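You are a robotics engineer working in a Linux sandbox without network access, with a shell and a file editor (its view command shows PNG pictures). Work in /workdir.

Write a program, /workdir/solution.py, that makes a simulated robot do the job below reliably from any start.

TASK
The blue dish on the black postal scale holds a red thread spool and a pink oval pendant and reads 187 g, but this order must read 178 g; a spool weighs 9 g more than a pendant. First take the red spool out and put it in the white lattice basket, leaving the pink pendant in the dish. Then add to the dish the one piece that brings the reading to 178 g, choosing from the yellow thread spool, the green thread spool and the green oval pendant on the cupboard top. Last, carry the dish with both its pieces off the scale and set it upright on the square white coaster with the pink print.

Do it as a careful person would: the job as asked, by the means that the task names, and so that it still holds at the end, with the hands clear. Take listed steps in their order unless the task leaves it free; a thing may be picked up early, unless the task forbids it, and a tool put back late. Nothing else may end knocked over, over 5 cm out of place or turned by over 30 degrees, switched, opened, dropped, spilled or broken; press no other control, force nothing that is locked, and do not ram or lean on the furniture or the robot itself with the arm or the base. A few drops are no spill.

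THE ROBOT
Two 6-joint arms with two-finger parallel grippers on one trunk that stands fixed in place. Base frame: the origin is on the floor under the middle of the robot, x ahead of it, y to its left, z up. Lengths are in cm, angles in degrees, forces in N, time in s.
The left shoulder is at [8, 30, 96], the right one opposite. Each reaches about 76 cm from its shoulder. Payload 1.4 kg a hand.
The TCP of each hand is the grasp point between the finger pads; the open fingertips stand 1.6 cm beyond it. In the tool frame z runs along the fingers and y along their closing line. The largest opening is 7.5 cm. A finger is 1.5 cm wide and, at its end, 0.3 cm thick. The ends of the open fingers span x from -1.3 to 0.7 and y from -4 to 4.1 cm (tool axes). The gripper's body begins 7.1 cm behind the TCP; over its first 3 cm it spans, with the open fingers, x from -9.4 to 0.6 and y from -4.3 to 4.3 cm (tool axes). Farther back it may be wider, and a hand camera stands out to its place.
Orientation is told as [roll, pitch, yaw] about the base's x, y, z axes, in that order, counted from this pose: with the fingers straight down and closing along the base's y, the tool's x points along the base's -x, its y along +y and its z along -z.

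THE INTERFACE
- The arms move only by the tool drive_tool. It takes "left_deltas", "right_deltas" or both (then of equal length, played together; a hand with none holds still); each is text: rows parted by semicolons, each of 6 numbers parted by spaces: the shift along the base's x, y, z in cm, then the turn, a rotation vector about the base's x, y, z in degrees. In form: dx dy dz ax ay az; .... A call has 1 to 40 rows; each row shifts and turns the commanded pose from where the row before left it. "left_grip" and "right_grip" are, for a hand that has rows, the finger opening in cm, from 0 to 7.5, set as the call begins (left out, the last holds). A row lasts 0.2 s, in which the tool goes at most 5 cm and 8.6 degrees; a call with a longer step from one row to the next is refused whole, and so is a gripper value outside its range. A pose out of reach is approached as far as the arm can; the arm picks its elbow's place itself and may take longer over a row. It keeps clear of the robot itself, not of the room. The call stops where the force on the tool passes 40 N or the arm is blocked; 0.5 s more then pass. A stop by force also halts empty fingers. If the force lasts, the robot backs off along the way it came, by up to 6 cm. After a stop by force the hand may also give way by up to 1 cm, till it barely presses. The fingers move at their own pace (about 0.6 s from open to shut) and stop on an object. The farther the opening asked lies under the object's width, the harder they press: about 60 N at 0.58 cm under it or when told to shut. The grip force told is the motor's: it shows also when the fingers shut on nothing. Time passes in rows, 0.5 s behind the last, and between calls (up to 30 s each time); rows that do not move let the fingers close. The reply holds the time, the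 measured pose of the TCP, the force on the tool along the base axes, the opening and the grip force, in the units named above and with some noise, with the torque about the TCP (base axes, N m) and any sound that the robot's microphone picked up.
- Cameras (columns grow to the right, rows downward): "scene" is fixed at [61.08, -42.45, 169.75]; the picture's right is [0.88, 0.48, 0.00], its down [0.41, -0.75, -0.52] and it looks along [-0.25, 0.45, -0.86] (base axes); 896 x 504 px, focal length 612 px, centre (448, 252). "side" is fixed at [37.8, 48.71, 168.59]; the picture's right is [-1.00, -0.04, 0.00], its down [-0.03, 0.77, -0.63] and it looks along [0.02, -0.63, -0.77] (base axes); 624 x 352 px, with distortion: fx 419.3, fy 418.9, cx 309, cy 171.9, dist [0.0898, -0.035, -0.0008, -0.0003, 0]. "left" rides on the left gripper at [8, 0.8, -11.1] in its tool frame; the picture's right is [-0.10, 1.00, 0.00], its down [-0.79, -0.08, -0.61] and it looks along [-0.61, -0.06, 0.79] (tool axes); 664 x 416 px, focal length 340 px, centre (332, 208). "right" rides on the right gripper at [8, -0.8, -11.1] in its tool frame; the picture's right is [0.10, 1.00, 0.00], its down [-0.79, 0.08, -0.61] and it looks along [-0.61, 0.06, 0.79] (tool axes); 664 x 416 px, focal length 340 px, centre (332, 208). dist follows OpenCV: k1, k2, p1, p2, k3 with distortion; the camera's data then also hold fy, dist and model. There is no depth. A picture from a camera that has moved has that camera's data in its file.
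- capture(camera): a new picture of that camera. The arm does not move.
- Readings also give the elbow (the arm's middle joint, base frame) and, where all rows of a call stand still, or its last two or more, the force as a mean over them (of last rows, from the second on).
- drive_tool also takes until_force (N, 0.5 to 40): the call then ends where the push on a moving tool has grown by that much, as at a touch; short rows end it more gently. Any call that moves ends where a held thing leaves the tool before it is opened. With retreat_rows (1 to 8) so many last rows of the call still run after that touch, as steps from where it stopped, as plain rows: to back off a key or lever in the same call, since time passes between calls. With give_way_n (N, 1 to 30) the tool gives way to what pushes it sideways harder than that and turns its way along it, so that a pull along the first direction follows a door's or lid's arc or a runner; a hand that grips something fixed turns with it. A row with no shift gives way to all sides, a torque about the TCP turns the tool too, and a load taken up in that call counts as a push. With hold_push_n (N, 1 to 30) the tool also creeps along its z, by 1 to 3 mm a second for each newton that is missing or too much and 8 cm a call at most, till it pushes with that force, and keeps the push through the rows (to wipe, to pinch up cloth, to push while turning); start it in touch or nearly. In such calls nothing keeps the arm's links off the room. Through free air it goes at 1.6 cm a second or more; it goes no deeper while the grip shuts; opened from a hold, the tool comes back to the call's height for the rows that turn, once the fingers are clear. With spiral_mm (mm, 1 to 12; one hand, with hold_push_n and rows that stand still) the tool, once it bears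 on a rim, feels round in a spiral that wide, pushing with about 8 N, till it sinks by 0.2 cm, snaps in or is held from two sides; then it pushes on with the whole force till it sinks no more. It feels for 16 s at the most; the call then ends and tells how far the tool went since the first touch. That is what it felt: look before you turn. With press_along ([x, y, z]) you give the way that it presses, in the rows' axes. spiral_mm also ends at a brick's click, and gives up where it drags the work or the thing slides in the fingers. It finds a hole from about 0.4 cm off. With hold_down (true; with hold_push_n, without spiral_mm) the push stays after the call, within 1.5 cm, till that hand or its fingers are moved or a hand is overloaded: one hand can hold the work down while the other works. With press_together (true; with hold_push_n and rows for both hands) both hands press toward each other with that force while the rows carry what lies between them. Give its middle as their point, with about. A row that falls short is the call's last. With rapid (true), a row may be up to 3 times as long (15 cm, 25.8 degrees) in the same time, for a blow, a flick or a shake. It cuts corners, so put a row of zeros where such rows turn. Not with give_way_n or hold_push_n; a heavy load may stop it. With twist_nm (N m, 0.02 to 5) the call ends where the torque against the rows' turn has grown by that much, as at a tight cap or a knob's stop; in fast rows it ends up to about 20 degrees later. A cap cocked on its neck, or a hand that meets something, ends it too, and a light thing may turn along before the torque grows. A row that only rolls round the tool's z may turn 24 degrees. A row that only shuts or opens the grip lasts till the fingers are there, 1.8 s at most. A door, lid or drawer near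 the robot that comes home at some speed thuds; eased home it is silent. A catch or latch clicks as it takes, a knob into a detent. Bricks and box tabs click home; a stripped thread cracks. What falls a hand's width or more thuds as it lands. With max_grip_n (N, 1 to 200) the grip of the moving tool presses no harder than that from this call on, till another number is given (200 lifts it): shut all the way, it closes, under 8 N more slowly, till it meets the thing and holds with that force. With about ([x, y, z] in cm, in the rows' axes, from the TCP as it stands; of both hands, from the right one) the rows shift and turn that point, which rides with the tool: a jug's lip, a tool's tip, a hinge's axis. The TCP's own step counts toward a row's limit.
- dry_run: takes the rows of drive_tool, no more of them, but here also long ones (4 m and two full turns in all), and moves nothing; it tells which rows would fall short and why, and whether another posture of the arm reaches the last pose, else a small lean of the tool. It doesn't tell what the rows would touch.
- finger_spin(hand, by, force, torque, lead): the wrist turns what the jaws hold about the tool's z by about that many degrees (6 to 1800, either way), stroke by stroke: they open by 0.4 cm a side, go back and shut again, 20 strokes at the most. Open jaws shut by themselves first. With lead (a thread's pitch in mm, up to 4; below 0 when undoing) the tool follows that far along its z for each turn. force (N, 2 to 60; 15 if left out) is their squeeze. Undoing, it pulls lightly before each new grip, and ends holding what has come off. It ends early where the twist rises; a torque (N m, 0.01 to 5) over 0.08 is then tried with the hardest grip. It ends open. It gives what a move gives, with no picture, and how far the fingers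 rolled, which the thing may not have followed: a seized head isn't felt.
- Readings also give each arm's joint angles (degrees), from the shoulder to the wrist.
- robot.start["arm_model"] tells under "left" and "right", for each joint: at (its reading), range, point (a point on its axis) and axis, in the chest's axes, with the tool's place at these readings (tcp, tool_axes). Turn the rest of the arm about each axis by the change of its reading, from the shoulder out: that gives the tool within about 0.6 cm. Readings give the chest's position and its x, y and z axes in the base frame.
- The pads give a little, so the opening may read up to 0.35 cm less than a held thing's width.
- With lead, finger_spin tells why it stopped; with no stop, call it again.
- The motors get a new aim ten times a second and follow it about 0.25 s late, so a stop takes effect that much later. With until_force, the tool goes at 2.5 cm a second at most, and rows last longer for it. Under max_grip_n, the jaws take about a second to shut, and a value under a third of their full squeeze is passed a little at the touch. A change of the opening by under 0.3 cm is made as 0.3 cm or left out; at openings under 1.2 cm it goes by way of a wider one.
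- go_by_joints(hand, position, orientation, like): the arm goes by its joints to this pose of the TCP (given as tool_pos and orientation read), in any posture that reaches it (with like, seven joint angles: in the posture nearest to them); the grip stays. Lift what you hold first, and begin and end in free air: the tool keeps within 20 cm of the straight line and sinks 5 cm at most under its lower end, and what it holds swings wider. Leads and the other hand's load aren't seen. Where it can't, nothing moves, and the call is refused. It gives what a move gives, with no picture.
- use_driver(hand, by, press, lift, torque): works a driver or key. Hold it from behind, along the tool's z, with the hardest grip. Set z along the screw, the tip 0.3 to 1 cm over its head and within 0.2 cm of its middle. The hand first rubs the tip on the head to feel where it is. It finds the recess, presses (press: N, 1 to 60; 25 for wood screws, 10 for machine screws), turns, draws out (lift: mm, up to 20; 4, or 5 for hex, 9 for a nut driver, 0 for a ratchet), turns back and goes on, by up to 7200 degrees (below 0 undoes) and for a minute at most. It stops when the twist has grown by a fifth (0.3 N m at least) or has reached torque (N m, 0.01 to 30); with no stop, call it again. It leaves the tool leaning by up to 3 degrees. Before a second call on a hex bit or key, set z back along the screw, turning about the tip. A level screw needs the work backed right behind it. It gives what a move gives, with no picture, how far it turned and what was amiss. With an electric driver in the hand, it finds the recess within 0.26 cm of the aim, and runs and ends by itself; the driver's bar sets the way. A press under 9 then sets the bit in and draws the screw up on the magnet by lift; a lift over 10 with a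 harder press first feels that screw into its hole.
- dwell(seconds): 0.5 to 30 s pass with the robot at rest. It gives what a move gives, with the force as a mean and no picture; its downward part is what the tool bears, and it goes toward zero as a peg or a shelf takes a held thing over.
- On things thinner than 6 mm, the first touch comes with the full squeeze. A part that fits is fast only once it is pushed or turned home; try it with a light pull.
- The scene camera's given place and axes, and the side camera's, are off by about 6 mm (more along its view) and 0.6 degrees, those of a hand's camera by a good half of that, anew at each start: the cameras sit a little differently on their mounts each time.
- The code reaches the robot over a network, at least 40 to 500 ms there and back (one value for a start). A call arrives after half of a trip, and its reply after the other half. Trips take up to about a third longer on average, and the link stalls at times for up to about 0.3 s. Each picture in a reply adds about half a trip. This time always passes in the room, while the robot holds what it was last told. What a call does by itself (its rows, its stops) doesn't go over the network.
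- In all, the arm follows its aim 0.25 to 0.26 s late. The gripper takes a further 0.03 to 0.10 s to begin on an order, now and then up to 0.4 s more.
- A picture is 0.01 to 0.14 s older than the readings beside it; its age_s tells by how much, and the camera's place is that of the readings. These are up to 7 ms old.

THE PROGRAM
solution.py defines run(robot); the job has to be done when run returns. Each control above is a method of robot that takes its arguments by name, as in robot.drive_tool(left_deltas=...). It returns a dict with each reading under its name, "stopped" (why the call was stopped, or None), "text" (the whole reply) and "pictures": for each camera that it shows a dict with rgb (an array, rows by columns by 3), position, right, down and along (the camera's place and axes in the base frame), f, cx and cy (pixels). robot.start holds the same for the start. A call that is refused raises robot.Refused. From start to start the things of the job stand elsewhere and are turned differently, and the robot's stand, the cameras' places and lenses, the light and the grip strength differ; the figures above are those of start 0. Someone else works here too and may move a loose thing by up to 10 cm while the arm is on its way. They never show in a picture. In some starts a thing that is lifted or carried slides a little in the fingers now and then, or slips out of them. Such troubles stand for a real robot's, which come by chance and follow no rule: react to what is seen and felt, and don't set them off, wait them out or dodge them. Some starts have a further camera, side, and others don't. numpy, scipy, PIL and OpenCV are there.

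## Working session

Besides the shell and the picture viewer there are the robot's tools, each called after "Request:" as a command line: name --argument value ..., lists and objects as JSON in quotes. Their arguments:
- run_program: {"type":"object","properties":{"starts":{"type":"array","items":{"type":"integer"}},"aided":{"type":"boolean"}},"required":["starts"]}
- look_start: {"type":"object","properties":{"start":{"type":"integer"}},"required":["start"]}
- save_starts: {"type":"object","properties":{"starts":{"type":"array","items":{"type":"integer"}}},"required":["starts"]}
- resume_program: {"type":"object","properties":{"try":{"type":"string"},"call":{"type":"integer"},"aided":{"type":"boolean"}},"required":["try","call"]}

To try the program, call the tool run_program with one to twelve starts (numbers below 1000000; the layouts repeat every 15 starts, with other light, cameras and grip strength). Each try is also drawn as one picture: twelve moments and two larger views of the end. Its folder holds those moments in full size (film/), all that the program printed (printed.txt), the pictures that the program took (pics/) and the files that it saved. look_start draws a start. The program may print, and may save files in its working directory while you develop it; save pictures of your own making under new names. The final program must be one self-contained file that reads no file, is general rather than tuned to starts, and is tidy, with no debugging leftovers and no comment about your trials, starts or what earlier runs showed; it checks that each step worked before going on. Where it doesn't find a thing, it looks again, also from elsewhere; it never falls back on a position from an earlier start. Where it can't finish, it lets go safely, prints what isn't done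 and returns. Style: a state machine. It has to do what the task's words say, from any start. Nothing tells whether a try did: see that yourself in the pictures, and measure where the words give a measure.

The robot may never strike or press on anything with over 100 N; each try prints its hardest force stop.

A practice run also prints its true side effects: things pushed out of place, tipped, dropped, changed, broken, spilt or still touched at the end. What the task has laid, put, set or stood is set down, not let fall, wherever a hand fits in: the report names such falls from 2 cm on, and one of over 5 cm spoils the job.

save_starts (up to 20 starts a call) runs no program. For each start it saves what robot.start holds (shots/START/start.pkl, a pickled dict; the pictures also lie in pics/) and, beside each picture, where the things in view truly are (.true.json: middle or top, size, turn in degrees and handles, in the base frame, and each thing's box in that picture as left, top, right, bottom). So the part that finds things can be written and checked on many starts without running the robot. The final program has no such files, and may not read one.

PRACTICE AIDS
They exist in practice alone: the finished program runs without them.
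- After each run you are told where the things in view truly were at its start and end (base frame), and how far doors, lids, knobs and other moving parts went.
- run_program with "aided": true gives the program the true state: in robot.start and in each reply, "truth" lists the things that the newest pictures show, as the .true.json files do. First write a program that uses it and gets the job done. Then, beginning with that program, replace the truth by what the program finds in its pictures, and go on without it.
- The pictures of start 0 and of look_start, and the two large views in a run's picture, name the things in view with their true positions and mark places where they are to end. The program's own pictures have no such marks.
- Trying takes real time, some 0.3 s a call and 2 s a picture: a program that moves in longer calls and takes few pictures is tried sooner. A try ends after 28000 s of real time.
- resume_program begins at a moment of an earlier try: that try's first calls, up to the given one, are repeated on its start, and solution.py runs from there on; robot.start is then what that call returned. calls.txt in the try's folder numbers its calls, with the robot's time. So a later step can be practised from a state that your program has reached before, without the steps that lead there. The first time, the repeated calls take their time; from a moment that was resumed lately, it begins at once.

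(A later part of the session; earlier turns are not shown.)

Request:
run_program --starts '[54,55,56,57,58,59,60,61,62,63,64,65]' --aided false

```text
start 54: the program ran to its end; ended at 185 s after 135 calls; force stops 0; side effects: none; picture: runs/023_start54/film.png
truly, at the start (base frame, cm): thread spool middle [57.2, -7.8, 89.3], turned -94.0 degrees; white basket middle [52.0, -26.0, 88.0], turned -90.0 degrees; green resin pendant middle [50.3, 7.5, 85.4], turned 33.0 degrees; blue bead dish middle [57.6, -6.0, 89.3], turned -90.0 degrees; pink inked coaster middle [65.2, 15.9, 85.2], turned -25.0 degrees; purple paper tape middle [50.8, -22.7, 86.8], turned -141.0 degrees; pink paper tape middle [52.8, -28.5, 86.0], turned -141.0 degrees; thread spool middle [46.0, 18.0, 87.1], turned -90.0 degrees; postal scale tare button middle [47.2, -11.5, 86.9], slid to -0.0 (shut 0.0, open 0.2); thread spool middle [64.0, 26.0, 87.1], turned -90.0 degrees; postal scale middle [55.8, -6.0, 85.9], turned -90.0 degrees; sponge middle [70.0, -30.0, 86.6]; pink resin pendant middle [59.1, -5.7, 87.6], turned -87.0 degrees; desk lamp middle [63.9, -44.0, 107.8], turned -90.0 degrees; desk lamp switch middle [71.1, -48.7, 87.2], slid to -0.0 (shut 0.0, open 0.2); resin lamp start key middle [66.8, 56.0, 94.0], slid to -0.0 (shut 0.0, open 0.2)
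truly, at the end (base frame, cm): thread spool middle [53.8, -24.9, 87.4], turned -122.0 degrees; white basket middle [52.0, -26.0, 88.0], turned -90.0 degrees; green resin pendant middle [64.3, 15.7, 86.6], turned 11.0 degrees; blue bead dish middle [64.9, 16.0, 87.9], turned -88.0 degrees; pink inked coaster middle [65.2, 15.9, 85.2], turned -25.0 degrees; purple paper tape middle [50.7, -22.6, 86.8], turned -141.0 degrees; thread spool middle [46.0, 18.0, 87.1], turned -90.0 degrees; pink paper tape middle [52.8, -28.6, 86.0], turned -141.0 degrees; postal scale tare button middle [47.2, -11.5, 86.9], slid to -0.0 (shut 0.0, open 0.2); postal scale middle [55.8, -6.0, 85.9], turned -90.0 degrees; thread spool middle [64.0, 26.0, 87.1], turned -90.0 degrees
truly, parts that move: postal scale tare button slides from 0 (shut) to 2 (open) mm: -0 at the start, -0 to -0 on the way, -0 at the end; desk lamp switch slides from 0 (shut) to 2 (open) mm: -0 at the start, -0 to -0 on the way, -0 at the end; resin lamp start key slides from 0 (shut) to 2 (open) mm: -0 at the start, -0 to -0 on the way, -0 at the end; tags drawer slides from 0 (shut) to 110 (open) mm: 0 at the start, 0 to 0 on the way, 0 at the end; thread drawer slides from 0 (shut) to 110 (open) mm: 0 at the start, 0 to 0 on the way, 0 at the end; resin lamp drawer slides from 0 (shut) to 105 (open) mm: 0 at the start, 0 to 0 on the way, 0 at the end; charms drawer slides from 0 (shut) to 110 (open) mm: 0 at the start, 0 to 0 on the way, 0 at the end; clips drawer slides from 0 (shut) to 110 (open) mm: 0 at the start, 0 to 0 on the way, 0 at the end

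start 55: the program ran to its end; ended at 184 s after 127 calls; force stops 0; side effects: none; picture: runs/023_start55/film.png
truly, at the start (base frame, cm): thread spool middle [52.2, -2.8, 89.3], turned -94.0 degrees; white basket middle [47.0, -21.0, 88.0], turned -90.0 degrees; green resin pendant middle [48.4, 13.4, 85.4], turned -21.0 degrees; blue bead dish middle [52.6, -1.0, 89.3], turned -90.0 degrees; pink inked coaster middle [58.9, 16.2, 85.2], turned -154.0 degrees; thread spool middle [41.0, 23.0, 87.1], turned -90.0 degrees; pink paper tape middle [47.8, -23.5, 86.0], turned -141.0 degrees; thread spool middle [59.0, 31.0, 87.1], turned -90.0 degrees; purple paper tape middle [45.8, -17.7, 86.8], turned -141.0 degrees; postal scale tare button middle [42.2, -6.5, 86.9], slid to -0.0 (shut 0.0, open 0.2); postal scale middle [50.8, -1.0, 85.9], turned -90.0 degrees; pink resin pendant middle [54.1, -0.7, 87.6], turned -87.0 degrees; sponge middle [65.0, -25.0, 86.6]; desk lamp middle [58.9, -39.0, 107.8], turned -90.0 degrees; tags drawer middle [76.2, 31.0, 87.4], slid to 0.0 (shut 0.0, open 11.0); charms drawer middle [76.2, 31.0, 94.3], slid to 0.0 (shut 0.0, open 11.0)
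truly, at the end (base frame, cm): thread spool middle [49.6, -19.9, 87.4], turned -124.0 degrees; white basket middle [47.5, -20.9, 88.0], turned -90.0 degrees; green resin pendant middle [58.4, 15.9, 86.6], turned -8.0 degrees; blue bead dish middle [58.7, 16.3, 87.9], turned -89.0 degrees; pink inked coaster middle [58.9, 16.2, 85.2], turned -154.0 degrees; thread spool middle [41.0, 23.0, 87.1], turned -90.0 degrees; pink paper tape middle [48.2, -23.5, 86.0], turned -141.0 degrees; purple paper tape middle [46.3, -17.6, 86.8], turned -141.0 degrees; postal scale tare button middle [42.2, -6.5, 86.9], slid to -0.0 (shut 0.0, open 0.2); thread spool middle [59.0, 31.0, 87.1], turned -90.0 degrees; desk lamp middle [58.9, -39.0, 107.8], turned -90.0 degrees; postal scale middle [50.8, -1.0, 85.9], turned -90.0 degrees; pink resin pendant middle [60.4, 16.7, 86.1], turned -84.0 degrees; sponge middle [65.0, -25.0, 86.6]; desk lamp switch middle [66.1, -43.7, 87.2], slid to -0.0 (shut 0.0, open 0.2)
truly, parts that move: postal scale tare button slides from 0 (shut) to 2 (open) mm: -0 at the start, -0 to -0 on the way, -0 at the end; tags drawer slides from 0 (shut) to 110 (open) mm: 0 at the start, 0 to 0 on the way, 0 at the end; charms drawer slides from 0 (shut) to 110 (open) mm: 0 at the start, 0 to 0 on the way, 0 at the end; erasers drawer slides from 0 (shut) to 110 (open) mm: 0 at the start, 0 to 0 on the way, 0 at the end; tape drawer slides from 0 (shut) to 110 (open) mm: 0 at the start, 0 to 0 on the way, 0 at the end; clips drawer slides from 0 (shut) to 110 (open) mm: 0 at the start, 0 to 0 on the way, 0 at the end; desk lamp switch slides from 0 (shut) to 2 (open) mm: -0 at the start, -0 to -0 on the way, -0 at the end; glue remover spray trigger turns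 from 0 (shut) to 20 (open) degrees: -0 at the start, -0 to -0 on the way, -0 at the end

start 56: the program ran to its end; ended at 186 s after 125 calls; force stops 0; side effects: none; picture: runs/023_start56/film.png
truly, at the start (base frame, cm): thread spool middle [52.2, -2.8, 89.3], turned -94.0 degrees; white basket middle [47.0, -21.0, 88.0], turned -90.0 degrees; green resin pendant middle [44.6, 12.9, 85.4], turned -15.0 degrees; blue bead dish middle [52.6, -1.0, 89.3], turned -90.0 degrees; pink inked coaster middle [57.3, 20.9, 85.2], turned 134.0 degrees; thread spool middle [41.0, 23.0, 87.1], turned -90.0 degrees; pink paper tape middle [47.8, -23.5, 86.0], turned -141.0 degrees; thread spool middle [59.0, 31.0, 87.1], turned -90.0 degrees; purple paper tape middle [45.8, -17.7, 86.8], turned -141.0 degrees; postal scale tare button middle [42.2, -6.5, 86.9], slid to -0.0 (shut 0.0, open 0.2); postal scale middle [50.8, -1.0, 85.9], turned -90.0 degrees; pink resin pendant middle [54.1, -0.7, 87.6], turned -87.0 degrees; sponge middle [65.0, -25.0, 86.6]; desk lamp middle [58.9, -39.0, 107.8], turned -90.0 degrees; tags drawer middle [76.2, 31.0, 87.4], slid to 0.0 (shut 0.0, open 11.0); charms drawer middle [76.2, 31.0, 94.3], slid to 0.0 (shut 0.0, open 11.0)
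truly, at the end (base frame, cm): thread spool middle [49.3, -19.7, 87.4], turned -134.0 degrees; white basket middle [47.0, -21.0, 88.0], turned -90.0 degrees; green resin pendant middle [56.6, 22.0, 86.6], turned -48.0 degrees; blue bead dish middle [57.3, 21.0, 87.9], turned -89.0 degrees; pink inked coaster middle [57.3, 20.9, 85.2], turned 134.0 degrees; thread spool middle [41.0, 23.0, 87.1], turned -90.0 degrees; pink paper tape middle [47.8, -23.5, 86.0], turned -141.0 degrees; purple paper tape middle [45.8, -17.7, 86.8], turned -141.0 degrees; postal scale tare button middle [42.2, -6.5, 86.9], slid to -0.0 (shut 0.0, open 0.2); thread spool middle [59.0, 31.0, 87.1], turned -90.0 degrees; pink resin pendant middle [58.9, 21.3, 86.1], turned -85.0 degrees; desk lamp middle [58.9, -39.0, 107.8], turned -90.0 degrees; postal scale middle [50.8, -1.0, 85.9], turned -90.0 degrees; sponge middle [65.0, -25.0, 86.6]; desk lamp switch middle [66.1, -43.7, 87.2], slid to -0.0 (shut 0.0, open 0.2)
truly, parts that move: postal scale tare button slides from 0 (shut) to 2 (open) mm: -0 at the start, -0 to -0 on the way, -0 at the end; tags drawer slides from 0 (shut) to 110 (open) mm: 0 at the start, 0 to 0 on the way, 0 at the end; charms drawer slides from 0 (shut) to 110 (open) mm: 0 at the start, 0 to 0 on the way, 0 at the end; erasers drawer slides from 0 (shut) to 110 (open) mm: 0 at the start, 0 to 0 on the way, 0 at the end; thread drawer slides from 0 (shut) to 110 (open) mm: 0 at the start, 0 to 0 on the way, 0 at the end; tape drawer slides from 0 (shut) to 110 (open) mm: 0 at the start, 0 to 0 on the way, 0 at the end; clips drawer slides from 0 (shut) to 110 (open) mm: 0 at the start, 0 to 0 on the way, 0 at the end; desk lamp switch slides from 0 (shut)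 to 2 (open) mm: -0 at the start, -0 to -0 on the way, -0 at the end

start 57: the program ran to its end; ended at 183 s after 148 calls; force stops 0; side effects: none; picture: runs/023_start57/film.png
truly, at the start (base frame, cm): thread spool middle [52.2, -2.8, 89.3], turned -94.0 degrees; white basket middle [47.0, -21.0, 88.0], turned -90.0 degrees; green resin pendant middle [40.2, 13.5, 85.4], turned 173.0 degrees; blue bead dish middle [52.6, -1.0, 89.3], turned -90.0 degrees; pink inked coaster middle [56.2, 17.1, 85.2], turned -161.0 degrees; thread spool middle [41.0, 23.0, 87.1], turned -90.0 degrees; pink paper tape middle [47.8, -23.5, 86.0], turned -141.0 degrees; purple paper tape middle [45.8, -17.7, 86.8], turned -141.0 degrees; thread spool middle [59.0, 31.0, 87.1], turned -90.0 degrees; postal scale tare button middle [42.2, -6.5, 86.9], slid to -0.0 (shut 0.0, open 0.2); postal scale middle [50.8, -1.0, 85.9], turned -90.0 degrees; pink resin pendant middle [54.1, -0.7, 87.6], turned -87.0 degrees; sponge middle [65.0, -25.0, 86.6]; desk lamp middle [58.9, -39.0, 107.8], turned -90.0 degrees; tags drawer middle [76.2, 31.0, 87.4], slid to 0.0 (shut 0.0, open 11.0); charms drawer middle [76.2, 31.0, 94.3], slid to 0.0 (shut 0.0, open 11.0)
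truly, at the end (base frame, cm): thread spool middle [49.4, -19.7, 87.4], turned -124.0 degrees; white basket middle [47.0, -21.0, 88.0], turned -90.0 degrees; green resin pendant middle [55.9, 16.6, 86.5], turned 141.0 degrees; blue bead dish middle [56.5, 16.9, 87.9], turned -91.0 degrees; pink inked coaster middle [56.2, 17.1, 85.2], turned -162.0 degrees; thread spool middle [41.0, 23.0, 87.1], turned -90.0 degrees; pink paper tape middle [47.8, -23.5, 86.0], turned -141.0 degrees; purple paper tape middle [45.7, -17.7, 86.8], turned -141.0 degrees; postal scale tare button middle [42.2, -6.5, 86.9], slid to -0.0 (shut 0.0, open 0.2); thread spool middle [59.0, 31.0, 87.1], turned -90.0 degrees; desk lamp middle [58.9, -39.0, 107.8], turned -90.0 degrees; pink resin pendant middle [58.2, 17.2, 86.1], turned -84.0 degrees; postal scale middle [50.8, -1.0, 85.9], turned -90.0 degrees; sponge middle [65.0, -25.0, 86.6]; desk lamp switch middle [66.1, -43.7, 87.2], slid to -0.0 (shut 0.0, open 0.2)
truly, parts that move: postal scale tare button slides from 0 (shut) to 2 (open) mm: -0 at the start, -0 to -0 on the way, -0 at the end; tags drawer slides from 0 (shut) to 110 (open) mm: 0 at the start, 0 to 0 on the way, 0 at the end; charms drawer slides from 0 (shut) to 110 (open) mm: 0 at the start, 0 to 0 on the way, 0 at the end; erasers drawer slides from 0 (shut) to 110 (open) mm: 0 at the start, 0 to 0 on the way, 0 at the end; tape drawer slides from 0 (shut) to 110 (open) mm: 0 at the start, 0 to 0 on the way, 0 at the end; resin lamp start key slides from 0 (shut) to 2 (open) mm: -0 at the start, -0 to -0 on the way, -0 at the end; desk lamp switch slides from 0 (shut) to 2 (open) mm: -0 at the start, -0 to -0 on the way, -0 at the end; glue remover spray trigger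 turns from 0 (shut) to 20 (open) degrees: -0 at the start, -0 to -0 on the way, -0 at the end

start 58: the program ran to its end; ended at 197 s after 140 calls; force stops 0; side effects: none; picture: runs/023_start58/film.png
truly, at the start (base frame, cm): thread spool middle [52.2, -2.8, 89.3], turned -94.0 degrees; white basket middle [47.0, -21.0, 88.0], turned -90.0 degrees; green resin pendant middle [41.1, 14.1, 85.4], turned 178.0 degrees; blue bead dish middle [52.6, -1.0, 89.3], turned -90.0 degrees; pink inked coaster middle [57.9, 20.2, 85.2], turned -129.0 degrees; thread spool middle [41.0, 23.0, 87.1], turned -90.0 degrees; pink paper tape middle [47.8, -23.5, 86.0], turned -141.0 degrees; thread spool middle [59.0, 31.0, 87.1], turned -90.0 degrees; purple paper tape middle [45.8, -17.7, 86.8], turned -141.0 degrees; postal scale tare button middle [42.2, -6.5, 86.9], slid to -0.0 (shut 0.0, open 0.2); postal scale middle [50.8, -1.0, 85.9], turned -90.0 degrees; pink resin pendant middle [54.1, -0.7, 87.6], turned -87.0 degrees; sponge middle [65.0, -25.0, 86.6]; desk lamp middle [58.9, -39.0, 107.8], turned -90.0 degrees; tags drawer middle [76.2, 31.0, 87.4], slid to 0.0 (shut 0.0, open 11.0); charms drawer middle [76.2, 31.0, 94.3], slid to 0.0 (shut 0.0, open 11.0)
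truly, at the end (base frame, cm): thread spool middle [49.3, -19.8, 87.4], turned -125.0 degrees; white basket middle [47.0, -21.0, 88.0], turned -90.0 degrees; green resin pendant middle [57.3, 20.7, 86.6], turned 174.0 degrees; blue bead dish middle [58.2, 20.3, 87.9], turned -93.0 degrees; pink inked coaster middle [57.9, 20.2, 85.2], turned -129.0 degrees; thread spool middle [41.0, 23.0, 87.1], turned -90.0 degrees; pink paper tape middle [47.8, -23.5, 86.0], turned -141.0 degrees; purple paper tape middle [45.8, -17.7, 86.8], turned -141.0 degrees; postal scale tare button middle [42.2, -6.5, 86.9], slid to -0.0 (shut 0.0, open 0.2); thread spool middle [59.0, 31.0, 87.1], turned -90.0 degrees; desk lamp middle [58.9, -39.0, 107.8], turned -90.0 degrees; pink resin pendant middle [59.8, 20.6, 86.1], turned -86.0 degrees; postal scale middle [50.8, -1.0, 85.9], turned -90.0 degrees; sponge middle [65.0, -25.0, 86.6]; desk lamp switch middle [66.1, -43.7, 87.2], slid to -0.0 (shut 0.0, open 0.2)
truly, parts that move: postal scale tare button slides from 0 (shut) to 2 (open) mm: -0 at the start, -0 to -0 on the way, -0 at the end; tags drawer slides from 0 (shut) to 110 (open) mm: 0 at the start, 0 to 0 on the way, 0 at the end; charms drawer slides from 0 (shut) to 110 (open) mm: 0 at the start, 0 to 0 on the way, 0 at the end; erasers drawer slides from 0 (shut) to 110 (open) mm: 0 at the start, 0 to 0 on the way, 0 at the end; tape drawer slides from 0 (shut) to 110 (open) mm: 0 at the start, 0 to 0 on the way, 0 at the end; clips drawer slides from 0 (shut) to 110 (open) mm: 0 at the start, 0 to 0 on the way, 0 at the end; desk lamp switch slides from 0 (shut) to 2 (open) mm: -0 at the start, -0 to -0 on the way, -0 at the end; glue remover spray trigger turns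 from 0 (shut) to 20 (open) degrees: -0 at the start, -0 to -0 on the way, -0 at the end

start 59: the program ran to its end; ended at 219 s after 139 calls; force stops 0; side effects: none; picture: runs/023_start59/film.png
truly, at the start (base frame, cm): thread spool middle [47.2, 2.2, 89.3], turned -94.0 degrees; white basket middle [42.0, -16.0, 88.0], turned -90.0 degrees; green resin pendant middle [43.3, 18.0, 85.4], turned -53.0 degrees; blue bead dish middle [47.6, 4.0, 89.3], turned -90.0 degrees; pink inked coaster middle [51.7, 21.5, 85.2], turned -95.0 degrees; thread spool middle [36.0, 28.0, 87.1], turned -90.0 degrees; thread spool middle [54.0, 36.0, 87.1], turned -90.0 degrees; pink paper tape middle [42.8, -18.5, 86.0], turned -141.0 degrees; purple paper tape middle [40.8, -12.7, 86.8], turned -141.0 degrees; postal scale middle [45.8, 4.0, 85.9], turned -90.0 degrees; pink resin pendant middle [49.1, 4.3, 87.6], turned -87.0 degrees; desk lamp middle [53.9, -34.0, 107.8], turned -90.0 degrees; sponge middle [60.0, -20.0, 86.6]; erasers drawer middle [71.2, 25.7, 87.4], slid to 0.0 (shut 0.0, open 11.0); desk lamp switch middle [61.1, -38.7, 87.2], slid to -0.0 (shut 0.0, open 0.2); tags drawer middle [71.2, 36.0, 87.4], slid to 0.0 (shut 0.0, open 11.0)
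truly, at the end (base frame, cm): thread spool middle [44.6, -14.6, 87.4], turned -124.0 degrees; white basket middle [42.4, -15.9, 88.0], turned -90.0 degrees; green resin pendant middle [50.9, 20.4, 86.1], turned -29.0 degrees; blue bead dish middle [51.8, 21.4, 87.9], turned -92.0 degrees; pink inked coaster middle [51.7, 21.5, 85.2], turned -95.0 degrees; thread spool middle [36.0, 28.0, 87.1], turned -90.0 degrees; pink paper tape middle [43.2, -18.4, 86.0], turned -141.0 degrees; purple paper tape middle [41.2, -12.6, 86.8], turned -141.0 degrees; thread spool middle [54.0, 36.0, 87.1], turned -90.0 degrees; postal scale tare button middle [37.2, -1.5, 86.9], slid to -0.0 (shut 0.0, open 0.2); desk lamp middle [53.9, -34.0, 107.8], turned -90.0 degrees; pink resin pendant middle [53.4, 21.8, 86.1], turned -87.0 degrees; sponge middle [60.0, -20.0, 86.6]; desk lamp switch middle [61.1, -38.7, 87.2], slid to -0.0 (shut 0.0, open 0.2); postal scale middle [45.8, 4.0, 85.9], turned -90.0 degrees; resin lamp start key middle [56.8, 66.0, 94.0], slid to -0.0 (shut 0.0, open 0.2)
truly, parts that move: erasers drawer slides from 0 (shut) to 110 (open) mm: 0 at the start, 0 to 0 on the way, 0 at the end; desk lamp switch slides from 0 (shut) to 2 (open) mm: -0 at the start, -0 to -0 on the way, -0 at the end; tags drawer slides from 0 (shut) to 110 (open) mm: 0 at the start, 0 to 0 on the way, 0 at the end; tape drawer slides from 0 (shut) to 110 (open) mm: 0 at the start, 0 to 0 on the way, 0 at the end; charms drawer slides from 0 (shut) to 110 (open) mm: 0 at the start, 0 to 0 on the way, 0 at the end; resin lamp start key slides from 0 (shut) to 2 (open) mm: -0 at the start, -0 to -0 on the way, -0 at the end; postal scale tare button slides from 0 (shut) to 2 (open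) mm: -0 at the start, -0 to -0 on the way, -0 at the end; glue remover spray trigger turns from 0 (shut) to 20 (open) degrees: -0 at the start, -0 to -0 on the way, -0 at the end
APPROACH: the right arm doesn't reach there

start 60: the program ran to its end; ended at 185 s after 131 calls; force stops 0; side effects: none; picture: runs/023_start60/film.png
truly, at the start (base frame, cm): thread spool middle [52.2, -2.8, 89.3], turned -94.0 degrees; white basket middle [47.0, -21.0, 88.0], turned -90.0 degrees; green resin pendant middle [39.7, 12.0, 85.4], turned 100.0 degrees; blue bead dish middle [52.6, -1.0, 89.3], turned -90.0 degrees; pink inked coaster middle [60.9, 17.8, 85.2], turned -80.0 degrees; thread spool middle [41.0, 23.0, 87.1], turned -90.0 degrees; pink paper tape middle [47.8, -23.5, 86.0], turned -141.0 degrees; thread spool middle [59.0, 31.0, 87.1], turned -90.0 degrees; purple paper tape middle [45.8, -17.7, 86.8], turned -141.0 degrees; postal scale tare button middle [42.2, -6.5, 86.9], slid to -0.0 (shut 0.0, open 0.2); postal scale middle [50.8, -1.0, 85.9], turned -90.0 degrees; pink resin pendant middle [54.1, -0.7, 87.6], turned -87.0 degrees; desk lamp middle [58.9, -39.0, 107.8], turned -90.0 degrees; sponge middle [65.0, -25.0, 86.6]; tags drawer middle [76.2, 31.0, 87.4], slid to 0.0 (shut 0.0, open 11.0); charms drawer middle [76.2, 31.0, 94.3], slid to 0.0 (shut 0.0, open 11.0)
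truly, at the end (base frame, cm): thread spool middle [49.4, -20.1, 87.4], turned -144.0 degrees; white basket middle [47.1, -21.0, 88.0], turned -90.0 degrees; green resin pendant middle [59.9, 17.4, 86.1], turned 80.0 degrees; blue bead dish middle [61.1, 17.8, 87.9], turned -89.0 degrees; pink inked coaster middle [60.9, 17.8, 85.2], turned -80.0 degrees; thread spool middle [41.0, 23.0, 87.1], turned -90.0 degrees; pink paper tape middle [47.8, -23.5, 86.0], turned -141.0 degrees; purple paper tape middle [45.9, -17.7, 86.8], turned -141.0 degrees; postal scale tare button middle [42.2, -6.5, 86.9], slid to -0.0 (shut 0.0, open 0.2); thread spool middle [59.0, 31.0, 87.1], turned -90.0 degrees; desk lamp middle [58.9, -39.0, 107.8], turned -90.0 degrees; postal scale middle [50.8, -1.0, 85.9], turned -90.0 degrees; sponge middle [65.0, -25.0, 86.6]; pink resin pendant middle [62.7, 18.3, 86.1], turned -87.0 degrees; desk lamp switch middle [66.1, -43.7, 87.2], slid to -0.0 (shut 0.0, open 0.2)
truly, parts that move: postal scale tare button slides from 0 (shut) to 2 (open) mm: -0 at the start, -0 to -0 on the way, -0 at the end; tags drawer slides from 0 (shut) to 110 (open) mm: 0 at the start, 0 to 0 on the way, 0 at the end; charms drawer slides from 0 (shut) to 110 (open) mm: 0 at the start, 0 to 0 on the way, 0 at the end; erasers drawer slides from 0 (shut) to 110 (open) mm: 0 at the start, 0 to 0 on the way, 0 at the end; tape drawer slides from 0 (shut) to 110 (open) mm: 0 at the start, 0 to 0 on the way, 0 at the end; clips drawer slides from 0 (shut) to 110 (open) mm: 0 at the start, 0 to 0 on the way, 0 at the end; desk lamp switch slides from 0 (shut) to 2 (open) mm: -0 at the start, -0 to -0 on the way, -0 at the end; glue remover spray trigger turns from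 0 (shut) to 20 (open) degrees: -0 at the start, -0 to -0 on the way, -0 at the end

start 61: the program ran to its end; ended at 177 s after 140 calls; force stops 0; side effects: none; picture: runs/023_start61/film.png
truly, at the start (base frame, cm): thread spool middle [57.2, -2.8, 89.3], turned -94.0 degrees; white basket middle [52.0, -21.0, 88.0], turned -90.0 degrees; green resin pendant middle [47.6, 13.5, 85.4], turned -34.0 degrees; blue bead dish middle [57.6, -1.0, 89.3], turned -90.0 degrees; pink inked coaster middle [65.6, 15.4, 85.2], turned -85.0 degrees; thread spool middle [46.0, 23.0, 87.1], turned -90.0 degrees; pink paper tape middle [52.8, -23.5, 86.0], turned -141.0 degrees; purple paper tape middle [50.8, -17.7, 86.8], turned -141.0 degrees; thread spool middle [64.0, 31.0, 87.1], turned -90.0 degrees; postal scale tare button middle [47.2, -6.5, 86.9], slid to -0.0 (shut 0.0, open 0.2); sponge middle [70.0, -25.0, 86.6]; desk lamp middle [63.9, -39.0, 107.8], turned -90.0 degrees; postal scale middle [55.8, -1.0, 85.9], turned -90.0 degrees; desk lamp switch middle [71.1, -43.7, 87.2], slid to -0.0 (shut 0.0, open 0.2); pink resin pendant middle [59.1, -0.7, 87.6], turned -87.0 degrees; resin lamp start key middle [66.8, 61.0, 94.0], slid to -0.0 (shut 0.0, open 0.2)
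truly, at the end (base frame, cm): thread spool middle [54.1, -19.7, 87.4], turned -144.0 degrees; white basket middle [52.0, -21.0, 88.0], turned -90.0 degrees; green resin pendant middle [64.8, 15.7, 86.6], turned -44.0 degrees; blue bead dish middle [65.7, 15.5, 87.9], turned -87.0 degrees; pink inked coaster middle [65.6, 15.4, 85.2], turned -85.0 degrees; thread spool middle [46.0, 23.0, 87.1], turned -90.0 degrees; purple paper tape middle [50.8, -17.7, 86.8], turned -141.0 degrees; pink paper tape middle [52.8, -23.5, 86.0], turned -141.0 degrees; postal scale tare button middle [47.2, -6.5, 86.9], slid to -0.0 (shut 0.0, open 0.2); thread spool middle [64.0, 31.0, 87.1], turned -90.0 degrees; postal scale middle [55.8, -1.0, 85.9], turned -90.0 degrees; desk lamp middle [63.9, -39.0, 107.8], turned -90.0 degrees
truly, parts that move: postal scale tare button slides from 0 (shut) to 2 (open) mm: -0 at the start, -0 to -0 on the way, -0 at the end; desk lamp switch slides from 0 (shut) to 2 (open) mm: -0 at the start, -0 to -0 on the way, -0 at the end; resin lamp start key slides from 0 (shut) to 2 (open) mm: -0 at the start, -0 to -0 on the way, -0 at the end; tags drawer slides from 0 (shut) to 110 (open) mm: 0 at the start, 0 to 0 on the way, 0 at the end; charms drawer slides from 0 (shut) to 110 (open) mm: 0 at the start, 0 to 0 on the way, 0 at the end; middle craft cupboard door turns from 0 (shut) to 108 (open) degrees: 0 at the start, 0 to 0 on the way, 0 at the end; tape drawer slides from 0 (shut) to 110 (open) mm: 0 at the start, 0 to 0 on the way, 0 at the end; glue remover spray trigger turns from 0 (shut) to 20 (open) degrees: -0 at the start, -0 to -0 on the way, -0 at the end

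start 62: the program ran to its end; ended at 184 s after 127 calls; force stops 0; side effects: none; picture: runs/023_start62/film.png
truly, at the start (base frame, cm): thread spool middle [52.2, 2.2, 89.3], turned -94.0 degrees; white basket middle [47.0, -16.0, 88.0], turned -90.0 degrees; green resin pendant middle [38.3, 19.4, 85.4], turned 48.0 degrees; blue bead dish middle [52.6, 4.0, 89.3], turned -90.0 degrees; pink inked coaster middle [53.4, 22.1, 85.2], turned 61.0 degrees; thread spool middle [43.3, 31.1, 87.1], turned -90.0 degrees; pink paper tape middle [47.8, -18.5, 86.0], turned -141.0 degrees; purple paper tape middle [45.8, -12.7, 86.8], turned -141.0 degrees; thread spool middle [59.0, 36.0, 87.1], turned -90.0 degrees; desk lamp middle [58.9, -34.0, 107.8], turned -90.0 degrees; sponge middle [65.0, -20.0, 86.6]; desk lamp switch middle [66.1, -38.7, 87.2], slid to -0.0 (shut 0.0, open 0.2); postal scale tare button middle [42.2, -1.5, 86.9], slid to -0.0 (shut 0.0, open 0.2); postal scale middle [50.8, 4.0, 85.9], turned -90.0 degrees; pink resin pendant middle [54.1, 4.3, 87.6], turned -87.0 degrees; erasers drawer middle [76.2, 25.7, 87.4], slid to 0.0 (shut 0.0, open 11.0)
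truly, at the end (base frame, cm): thread spool middle [49.3, -14.7, 87.4], turned -124.0 degrees; white basket middle [47.0, -16.0, 88.0], turned -90.0 degrees; green resin pendant middle [52.1, 22.7, 86.5], turned 24.0 degrees; blue bead dish middle [53.4, 22.1, 87.9], turned -89.0 degrees; pink inked coaster middle [53.4, 22.1, 85.2], turned 61.0 degrees; thread spool middle [43.3, 31.1, 87.1], turned -90.0 degrees; pink paper tape middle [47.8, -18.5, 86.0], turned -141.0 degrees; purple paper tape middle [45.8, -12.7, 86.8], turned -141.0 degrees; pink resin pendant middle [55.0, 22.5, 86.1], turned -87.0 degrees; postal scale tare button middle [42.2, -1.5, 86.9], slid to -0.0 (shut 0.0, open 0.2); thread spool middle [59.0, 36.0, 87.1], turned -90.0 degrees; desk lamp middle [58.9, -34.0, 107.8], turned -90.0 degrees; postal scale middle [50.8, 4.0, 85.9], turned -90.0 degrees; sponge middle [65.0, -20.0, 86.6]; desk lamp switch middle [66.1, -38.7, 87.2], slid to -0.0 (shut 0.0, open 0.2)
truly, parts that move: desk lamp switch slides from 0 (shut) to 2 (open) mm: -0 at the start, -0 to -0 on the way, -0 at the end; postal scale tare button slides from 0 (shut) to 2 (open) mm: -0 at the start, -0 to -0 on the way, -0 at the end; erasers drawer slides from 0 (shut) to 110 (open) mm: 0 at the start, 0 to 0 on the way, 0 at the end; tags drawer slides from 0 (shut) to 110 (open) mm: 0 at the start, 0 to 0 on the way, 0 at the end; tape drawer slides from 0 (shut) to 110 (open) mm: 0 at the start, 0 to 0 on the way, 0 at the end; charms drawer slides from 0 (shut) to 110 (open) mm: 0 at the start, 0 to 0 on the way, 0 at the end; glue remover spray trigger turns from 0 (shut) to 20 (open) degrees: -0 at the start, -0 to -0 on the way, -0 at the end

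start 63: the program ran to its end; ended at 241 s after 137 calls; force stops 0; side effects: none; picture: runs/023_start63/film.png
truly, at the start (base frame, cm): thread spool middle [57.2, -7.8, 89.3], turned -94.0 degrees; white basket middle [52.0, -26.0, 88.0], turned -90.0 degrees; green resin pendant middle [44.4, 8.8, 85.4], turned -55.0 degrees; blue bead dish middle [57.6, -6.0, 89.3], turned -90.0 degrees; pink inked coaster middle [62.3, 14.4, 85.2], turned 161.0 degrees; purple paper tape middle [50.8, -22.7, 86.8], turned -141.0 degrees; pink paper tape middle [52.8, -28.5, 86.0], turned -141.0 degrees; thread spool middle [46.0, 18.0, 87.1], turned -90.0 degrees; postal scale tare button middle [47.2, -11.5, 86.9], slid to -0.0 (shut 0.0, open 0.2); thread spool middle [64.0, 26.0, 87.1], turned -90.0 degrees; postal scale middle [55.8, -6.0, 85.9], turned -90.0 degrees; sponge middle [70.0, -30.0, 86.6]; pink resin pendant middle [59.1, -5.7, 87.6], turned -87.0 degrees; desk lamp middle [63.9, -44.0, 107.8], turned -90.0 degrees; desk lamp switch middle [71.1, -48.7, 87.2], slid to -0.0 (shut 0.0, open 0.2); resin lamp start key middle [66.8, 56.0, 94.0], slid to -0.0 (shut 0.0, open 0.2)
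truly, at the end (base frame, cm): thread spool middle [54.3, -24.8, 87.4], turned -114.0 degrees; white basket middle [52.0, -26.0, 88.0], turned -90.0 degrees; green resin pendant middle [59.8, 14.4, 86.1], turned -101.0 degrees; blue bead dish middle [61.8, 14.8, 87.9], turned -93.0 degrees; pink inked coaster middle [62.3, 14.4, 85.2], turned 161.0 degrees; purple paper tape middle [50.8, -22.7, 86.8], turned -141.0 degrees; thread spool middle [46.0, 18.0, 87.1], turned -90.0 degrees; pink paper tape middle [52.8, -28.5, 86.0], turned -141.0 degrees; postal scale tare button middle [47.2, -11.5, 86.9], slid to -0.0 (shut 0.0, open 0.2); postal scale middle [55.8, -6.0, 85.9], turned -90.0 degrees; thread spool middle [64.0, 26.0, 87.1], turned -90.0 degrees; pink resin pendant middle [63.2, 15.3, 86.1], turned -94.0 degrees
truly, parts that move: postal scale tare button slides from 0 (shut) to 2 (open) mm: -0 at the start, -0 to -0 on the way, -0 at the end; desk lamp switch slides from 0 (shut) to 2 (open) mm: -0 at the start, -0 to -0 on the way, -0 at the end; resin lamp start key slides from 0 (shut) to 2 (open) mm: -0 at the start, -0 to -0 on the way, -0 at the end; tags drawer slides from 0 (shut) to 110 (open) mm: 0 at the start, 0 to 0 on the way, 0 at the end; thread drawer slides from 0 (shut) to 110 (open) mm: 0 at the start, 0 to 0 on the way, 0 at the end; charms drawer slides from 0 (shut) to 110 (open) mm: 0 at the start, 0 to 0 on the way, 0 at the end; clips drawer slides from 0 (shut) to 110 (open) mm: 0 at the start, 0 to 0 on the way, 0 at the end; glue remover spray trigger turns from 0 (shut) to 20 (open) degrees: -0 at the start, -0 to -0 on the way, -0 at the end

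start 64: the program ran to its end; ended at 188 s after 134 calls; force stops 0; side effects: none; picture: runs/023_start64/film.png
truly, at the start (base frame, cm): thread spool middle [52.2, -7.8, 89.3], turned -94.0 degrees; white basket middle [47.0, -26.0, 88.0], turned -90.0 degrees; green resin pendant middle [37.2, 6.9, 85.4], turned -147.0 degrees; blue bead dish middle [52.6, -6.0, 89.3], turned -90.0 degrees; pink inked coaster middle [54.0, 16.4, 85.2], turned 171.0 degrees; thread spool middle [41.0, 18.0, 87.1], turned -90.0 degrees; purple paper tape middle [45.8, -22.7, 86.8], turned -141.0 degrees; pink paper tape middle [47.8, -28.5, 86.0], turned -141.0 degrees; thread spool middle [59.0, 26.0, 87.1], turned -90.0 degrees; postal scale tare button middle [42.2, -11.5, 86.9], slid to -0.0 (shut 0.0, open 0.2); postal scale middle [50.8, -6.0, 85.9], turned -90.0 degrees; pink resin pendant middle [54.1, -5.7, 87.6], turned -87.0 degrees; resin lamp start key middle [61.8, 56.0, 94.0], slid to -0.0 (shut 0.0, open 0.2); sponge middle [65.0, -30.0, 86.6]; desk lamp middle [58.9, -44.0, 107.8], turned -90.0 degrees; tags drawer middle [76.2, 26.0, 87.4], slid to 0.0 (shut 0.0, open 11.0)
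truly, at the end (base frame, cm): thread spool middle [49.0, -24.8, 87.4], turned -124.0 degrees; white basket middle [47.0, -26.0, 88.0], turned -90.0 degrees; green resin pendant middle [52.6, 15.0, 86.1], turned 158.0 degrees; blue bead dish middle [53.8, 16.5, 87.9], turned -89.0 degrees; pink inked coaster middle [54.0, 16.4, 85.2], turned 171.0 degrees; purple paper tape middle [45.8, -22.7, 86.8], turned -141.0 degrees; thread spool middle [41.0, 18.0, 87.1], turned -90.0 degrees; pink paper tape middle [47.8, -28.5, 86.0], turned -141.0 degrees; postal scale tare button middle [42.2, -11.5, 86.9], slid to -0.0 (shut 0.0, open 0.2); thread spool middle [59.0, 26.0, 87.1], turned -90.0 degrees; postal scale middle [50.8, -6.0, 85.9], turned -90.0 degrees; pink resin pendant middle [55.5, 16.8, 86.1], turned -83.0 degrees; desk lamp middle [58.9, -44.0, 107.8], turned -90.0 degrees; sponge middle [65.0, -30.0, 86.6]; resin lamp start key middle [61.8, 56.0, 94.0], slid to -0.0 (shut 0.0, open 0.2)
truly, parts that move: postal scale tare button slides from 0 (shut) to 2 (open) mm: -0 at the start, -0 to -0 on the way, -0 at the end; resin lamp start key slides from 0 (shut) to 2 (open) mm: -0 at the start, -0 to -0 on the way, -0 at the end; tags drawer slides from 0 (shut) to 110 (open) mm: 0 at the start, 0 to 0 on the way, 0 at the end; thread drawer slides from 0 (shut) to 110 (open) mm: 0 at the start, 0 to 0 on the way, 0 at the end; charms drawer slides from 0 (shut) to 110 (open) mm: 0 at the start, 0 to 0 on the way, 0 at the end; clips drawer slides from 0 (shut) to 110 (open) mm: 0 at the start, 0 to 0 on the way, 0 at the end; glue remover spray trigger turns from 0 (shut) to 20 (open) degrees: -0 at the start, -0 to -0 on the way, -0 at the end; desk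 lamp switch slides from 0 (shut) to 2 (open) mm: -0 at the start, -0 to -0 on the way, -0 at the end

start 65: the program ran to its end; ended at 168 s after 145 calls; force stops 0; side effects: none; picture: runs/023_start65/film.png
truly, at the start (base frame, cm): thread spool middle [47.2, 2.2, 89.3], turned -94.0 degrees; white basket middle [42.0, -16.0, 88.0], turned -90.0 degrees; green resin pendant middle [33.4, 19.1, 85.4], turned -39.0 degrees; blue bead dish middle [47.6, 4.0, 89.3], turned -90.0 degrees; pink inked coaster middle [49.1, 20.5, 85.2], turned 94.0 degrees; thread spool middle [36.0, 28.0, 87.1], turned -90.0 degrees; thread spool middle [54.0, 36.0, 87.1], turned -90.0 degrees; pink paper tape middle [42.8, -18.5, 86.0], turned -141.0 degrees; purple paper tape middle [40.8, -12.7, 86.8], turned -141.0 degrees; postal scale middle [45.8, 4.0, 85.9], turned -90.0 degrees; pink resin pendant middle [49.1, 4.3, 87.6], turned -87.0 degrees; desk lamp middle [53.9, -34.0, 107.8], turned -90.0 degrees; postal scale tare button middle [37.2, -1.5, 86.9], slid to -0.0 (shut 0.0, open 0.2); sponge middle [60.0, -20.0, 86.6]; desk lamp switch middle [61.1, -38.7, 87.2], slid to -0.0 (shut 0.0, open 0.2); erasers drawer middle [71.2, 25.7, 87.4], slid to 0.0 (shut 0.0, open 11.0)
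truly, at the end (base frame, cm): thread spool middle [44.6, -14.8, 87.4], turned -135.0 degrees; white basket middle [42.1, -16.0, 88.0], turned -90.0 degrees; green resin pendant middle [48.1, 19.7, 86.1], turned -16.0 degrees; blue bead dish middle [49.2, 20.4, 87.9], turned -90.0 degrees; pink inked coaster middle [49.1, 20.5, 85.2], turned 94.0 degrees; thread spool middle [36.0, 28.0, 87.1], turned -90.0 degrees; pink paper tape middle [42.9, -18.5, 86.0], turned -141.0 degrees; purple paper tape middle [40.9, -12.7, 86.8], turned -141.0 degrees; thread spool middle [54.0, 36.0, 87.1], turned -90.0 degrees; pink resin pendant middle [50.8, 20.8, 86.1], turned -83.0 degrees; postal scale tare button middle [37.2, -1.5, 86.9], slid to -0.0 (shut 0.0, open 0.2); desk lamp middle [53.9, -34.0, 107.8], turned -90.0 degrees; sponge middle [60.0, -20.0, 86.6]; desk lamp switch middle [61.1, -38.7, 87.2], slid to -0.0 (shut 0.0, open 0.2); postal scale middle [45.8, 4.0, 85.9], turned -90.0 degrees; resin lamp start key middle [56.8, 66.0, 94.0], slid to -0.0 (shut 0.0, open 0.2)
truly, parts that move: postal scale tare button slides from 0 (shut) to 2 (open) mm: -0 at the start, -0 to -0 on the way, -0 at the end; desk lamp switch slides from 0 (shut) to 2 (open) mm: -0 at the start, -0 to -0 on the way, -0 at the end; erasers drawer slides from 0 (shut) to 110 (open) mm: 0 at the start, 0 to 0 on the way, 0 at the end; tags drawer slides from 0 (shut) to 110 (open) mm: 0 at the start, 0 to 0 on the way, 0 at the end; tape drawer slides from 0 (shut) to 110 (open) mm: 0 at the start, 0 to 0 on the way, 0 at the end; charms drawer slides from 0 (shut) to 110 (open) mm: 0 at the start, 0 to 0 on the way, 0 at the end; resin lamp start key slides from 0 (shut) to 2 (open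) mm: -0 at the start, -0 to -0 on the way, -0 at the end; glue remover spray trigger turns from 0 (shut) to 20 (open) degrees: -0 at the start, -0 to -0 on the way, -0 at the end
```

View /workdir/runs/023_start54/film.png

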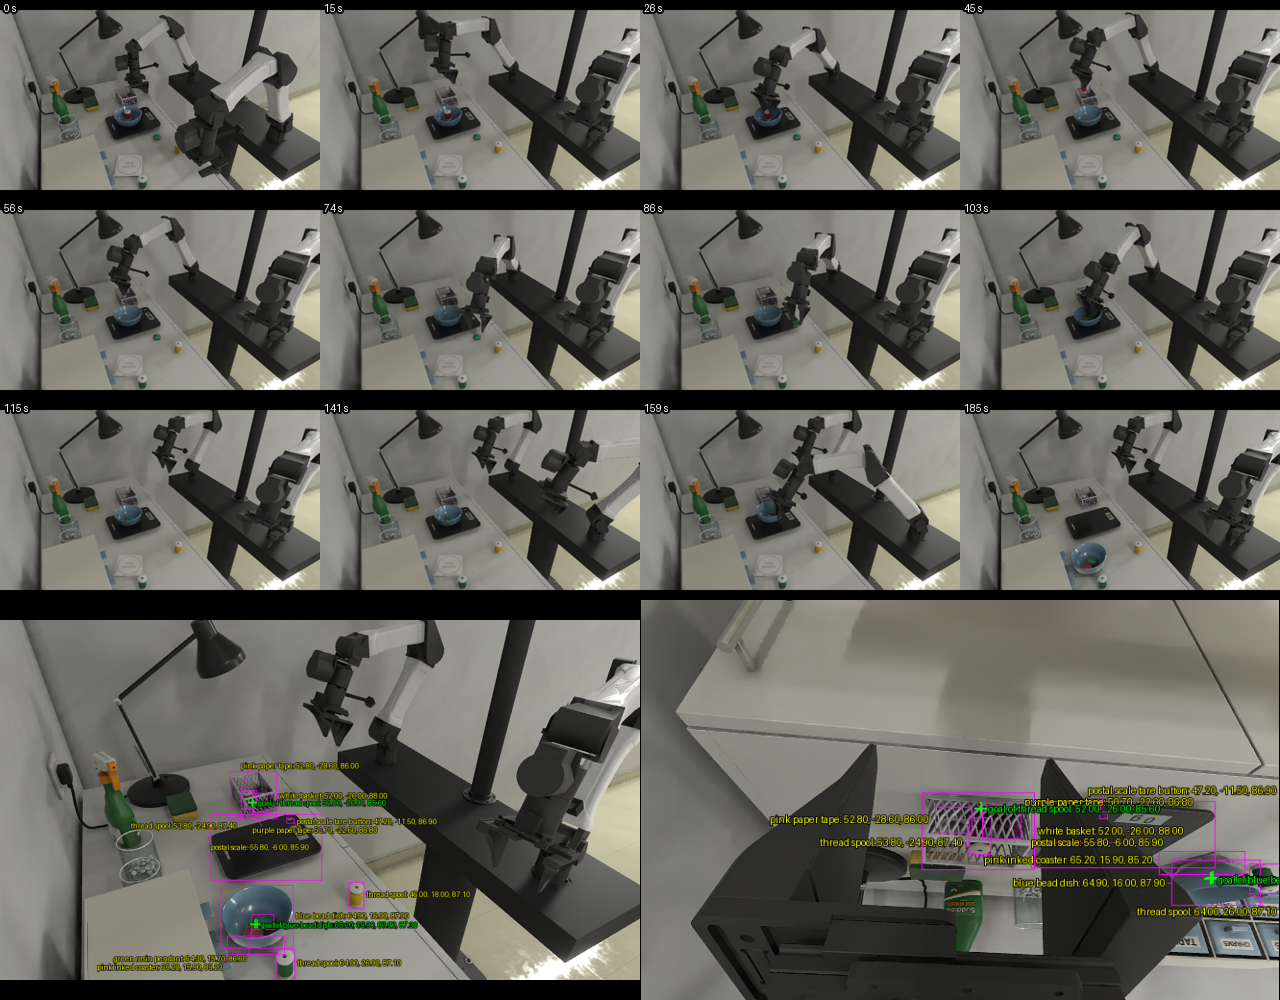

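```bash
cd /workdir; ls runs/023_start54 runs/023_start54/pics | head -80; cat runs/023_start59/calls.txt | cut -c1-150 | sed -n 30,110p
```

```text
runs/023_start54:
calls.txt
film
film.png
pics
printed.txt
solution.py

runs/023_start54/pics:
000_left.json
000_left.png
000_right.json
000_right.png
000_scene.json
000_scene.png
000_side.json
000_side.png
007_scene.json
007_scene.png
008_side.json
008_side.png
011_right.json
011_right.png
014_right.json
014_right.png
016_right.json
016_right.png
022_right.json
022_right.png
027_right.json
027_right.png
030_right.json
030_right.png
035_right.json
035_right.png
041_right.json
041_right.png
057_right.json
057_right.png
060_right.json
060_right.png
062_right.json
062_right.png
064_right.json
064_right.png
073_right.json
073_right.png
079_right.json
079_right.png
082_right.json
082_right.png
087_right.json
087_right.png
092_right.json
092_right.png
108_right.json
108_right.png
114_left.json
114_left.png
121_right.json
121_right.png
127_left.json
127_left.png
132_left.json
132_left.png
138_left.json
138_left.png
142_left.json
142_left.png
145_left.json
145_left.png
147_left.json
147_left.png
159_left.json
159_left.png
30 48.6 s capture
31 50.5 s drive_tool
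32 51.6 s drive_tool
33 52.7 s drive_tool
34 53.1 s capture
35 55.5 s drive_tool
36 57.2 s drive_tool
37 57.5 s capture
38 60.1 s drive_tool
39 63.1 s drive_tool
40 64.3 s drive_tool
41 64.7 s capture
42 67.0 s drive_tool
43 68.5 s drive_tool
44 69.8 s drive_tool
45 71.1 s drive_tool
46 71.5 s capture
47 74.0 s drive_tool
48 76.0 s drive_tool
49 77.5 s drive_tool
50 78.8 s drive_tool
51 79.9 s drive_tool
52 81.2 s drive_tool
53 82.5 s drive_tool
54 84.8 s drive_tool
55 86.5 s drive_tool
56 88.6 s drive_tool
57 89.0 s capture
58 91.9 s drive_tool
59 93.8 s drive_tool
60 96.9 s drive_tool
61 100.4 s drive_tool
62 100.8 s capture
63 103.7 s drive_tool
64 104.0 s capture
65 106.0 s drive_tool
66 106.4 s capture
67 108.2 s drive_tool
68 110.5 s drive_tool
69 112.9 s drive_tool
70 114.5 s drive_tool
71 115.8 s drive_tool
72 117.1 s drive_tool
73 117.5 s capture
74 119.3 s drive_tool
75 120.7 s drive_tool
76 121.7 s drive_tool
77 122.8 s drive_tool
78 123.9 s drive_tool
79 124.3 s capture
80 125.8 s drive_tool
81 128.1 s drive_tool
82 128.5 s capture
83 131.3 s drive_tool
84 134.2 s drive_tool
85 135.5 s drive_tool
86 135.9 s capture
87 138.2 s drive_tool
88 138.7 s capture
89 140.9 s drive_tool
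90 142.3 s drive_tool
91 143.9 s drive_tool
92 145.2 s drive_tool
93 146.3 s drive_tool
94 147.4 s drive_tool
95 148.7 s drive_tool
96 150.1 s drive_tool
97 152.1 s drive_tool
98 153.9 s drive_tool
99 156.6 s drive_tool
100 157.0 s capture
101 160.0 s drive_tool
102 160.4 s capture
103 163.5 s drive_tool
104 163.8 s capture
105 168.3 s drive_tool
106 168.7 s capture
107 170.3 s drive_tool
108 172.2 s drive_tool
109 173.8 s drive_tool
110 175.1 s drive_tool
```

```bash
cd /workdir && rm -f /tmp/m.png && python - <<'E'
import glob,cv2,numpy as np
ims=[]
for s in range(54,66):
    f=sorted(glob.glob(f'runs/023_start{s}/pics/*_left.png')+glob.glob(f'runs/023_start{s}/pics/*_right.png'),key=lambda p:p.split('/')[-1])[-1]
    im=cv2.imread(f)[0:260,170:500].copy(); cv2.putText(im,f'{s} '+f.split('/')[-1],(4,16),0,0.5,(0,255,255),1); ims.append(im)
cv2.imwrite('/tmp/m.png',np.vstack([np.hstack(ims[i:i+4]) for i in range(0,12,4)]))
E
ls runs/023_start54/film runs/023_start59/pics | tr '\n' ' '; cat runs/023_start54/pics/138_left.json
```

```text
runs/023_start54/film: 00_0s.png 01_15s.png 02_26s.png 03_45s.png 04_56s.png 05_74s.png 06_86s.png 07_103s.png 08_115s.png 09_141s.png 10_159s.png 11_185s.png  runs/023_start59/pics: 000_left.json 000_left.png 000_right.json 000_right.png 000_scene.json 000_scene.png 000_side.json 000_side.png 007_scene.json 007_scene.png 008_side.json 008_side.png 012_right.json 012_right.png 014_right.json 014_right.png 017_right.json 017_right.png 021_scene.json 021_scene.png 022_side.json 022_side.png 026_right.json 026_right.png 028_right.json 028_right.png 031_right.json 031_right.png 037_right.json 037_right.png 042_right.json 042_right.png 045_right.json 045_right.png 050_right.json 050_right.png 056_right.json 056_right.png 070_right.json 070_right.png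 077_left.json 077_left.png 080_left.json 080_left.png 082_left.json 082_left.png 091_left.json 091_left.png 098_left.json 098_left.png 101_left.json 101_left.png 106_left.json 106_left.png 108_left.json 108_left.png 123_left.json 123_left.png 125_left.json 125_left.png 127_left.json 127_left.png 130_left.json 130_left.png 135_left.json 135_left.png 141_left.json 141_left.png 144_left.json 144_left.png 149_left.json 149_left.png 151_left.json 151_left.png 165_left.json 165_left.png {"position": [41.48, -6.1, 94.5], "right": [-0.3096, 0.9196, -0.242], "down": [0.0549, 0.2714, 0.9609], "along": [0.9493, 0.2841, -0.1345], "f": 339.5, "cx": 332.0, "cy": 208.0, "age_s": 0.075}
```

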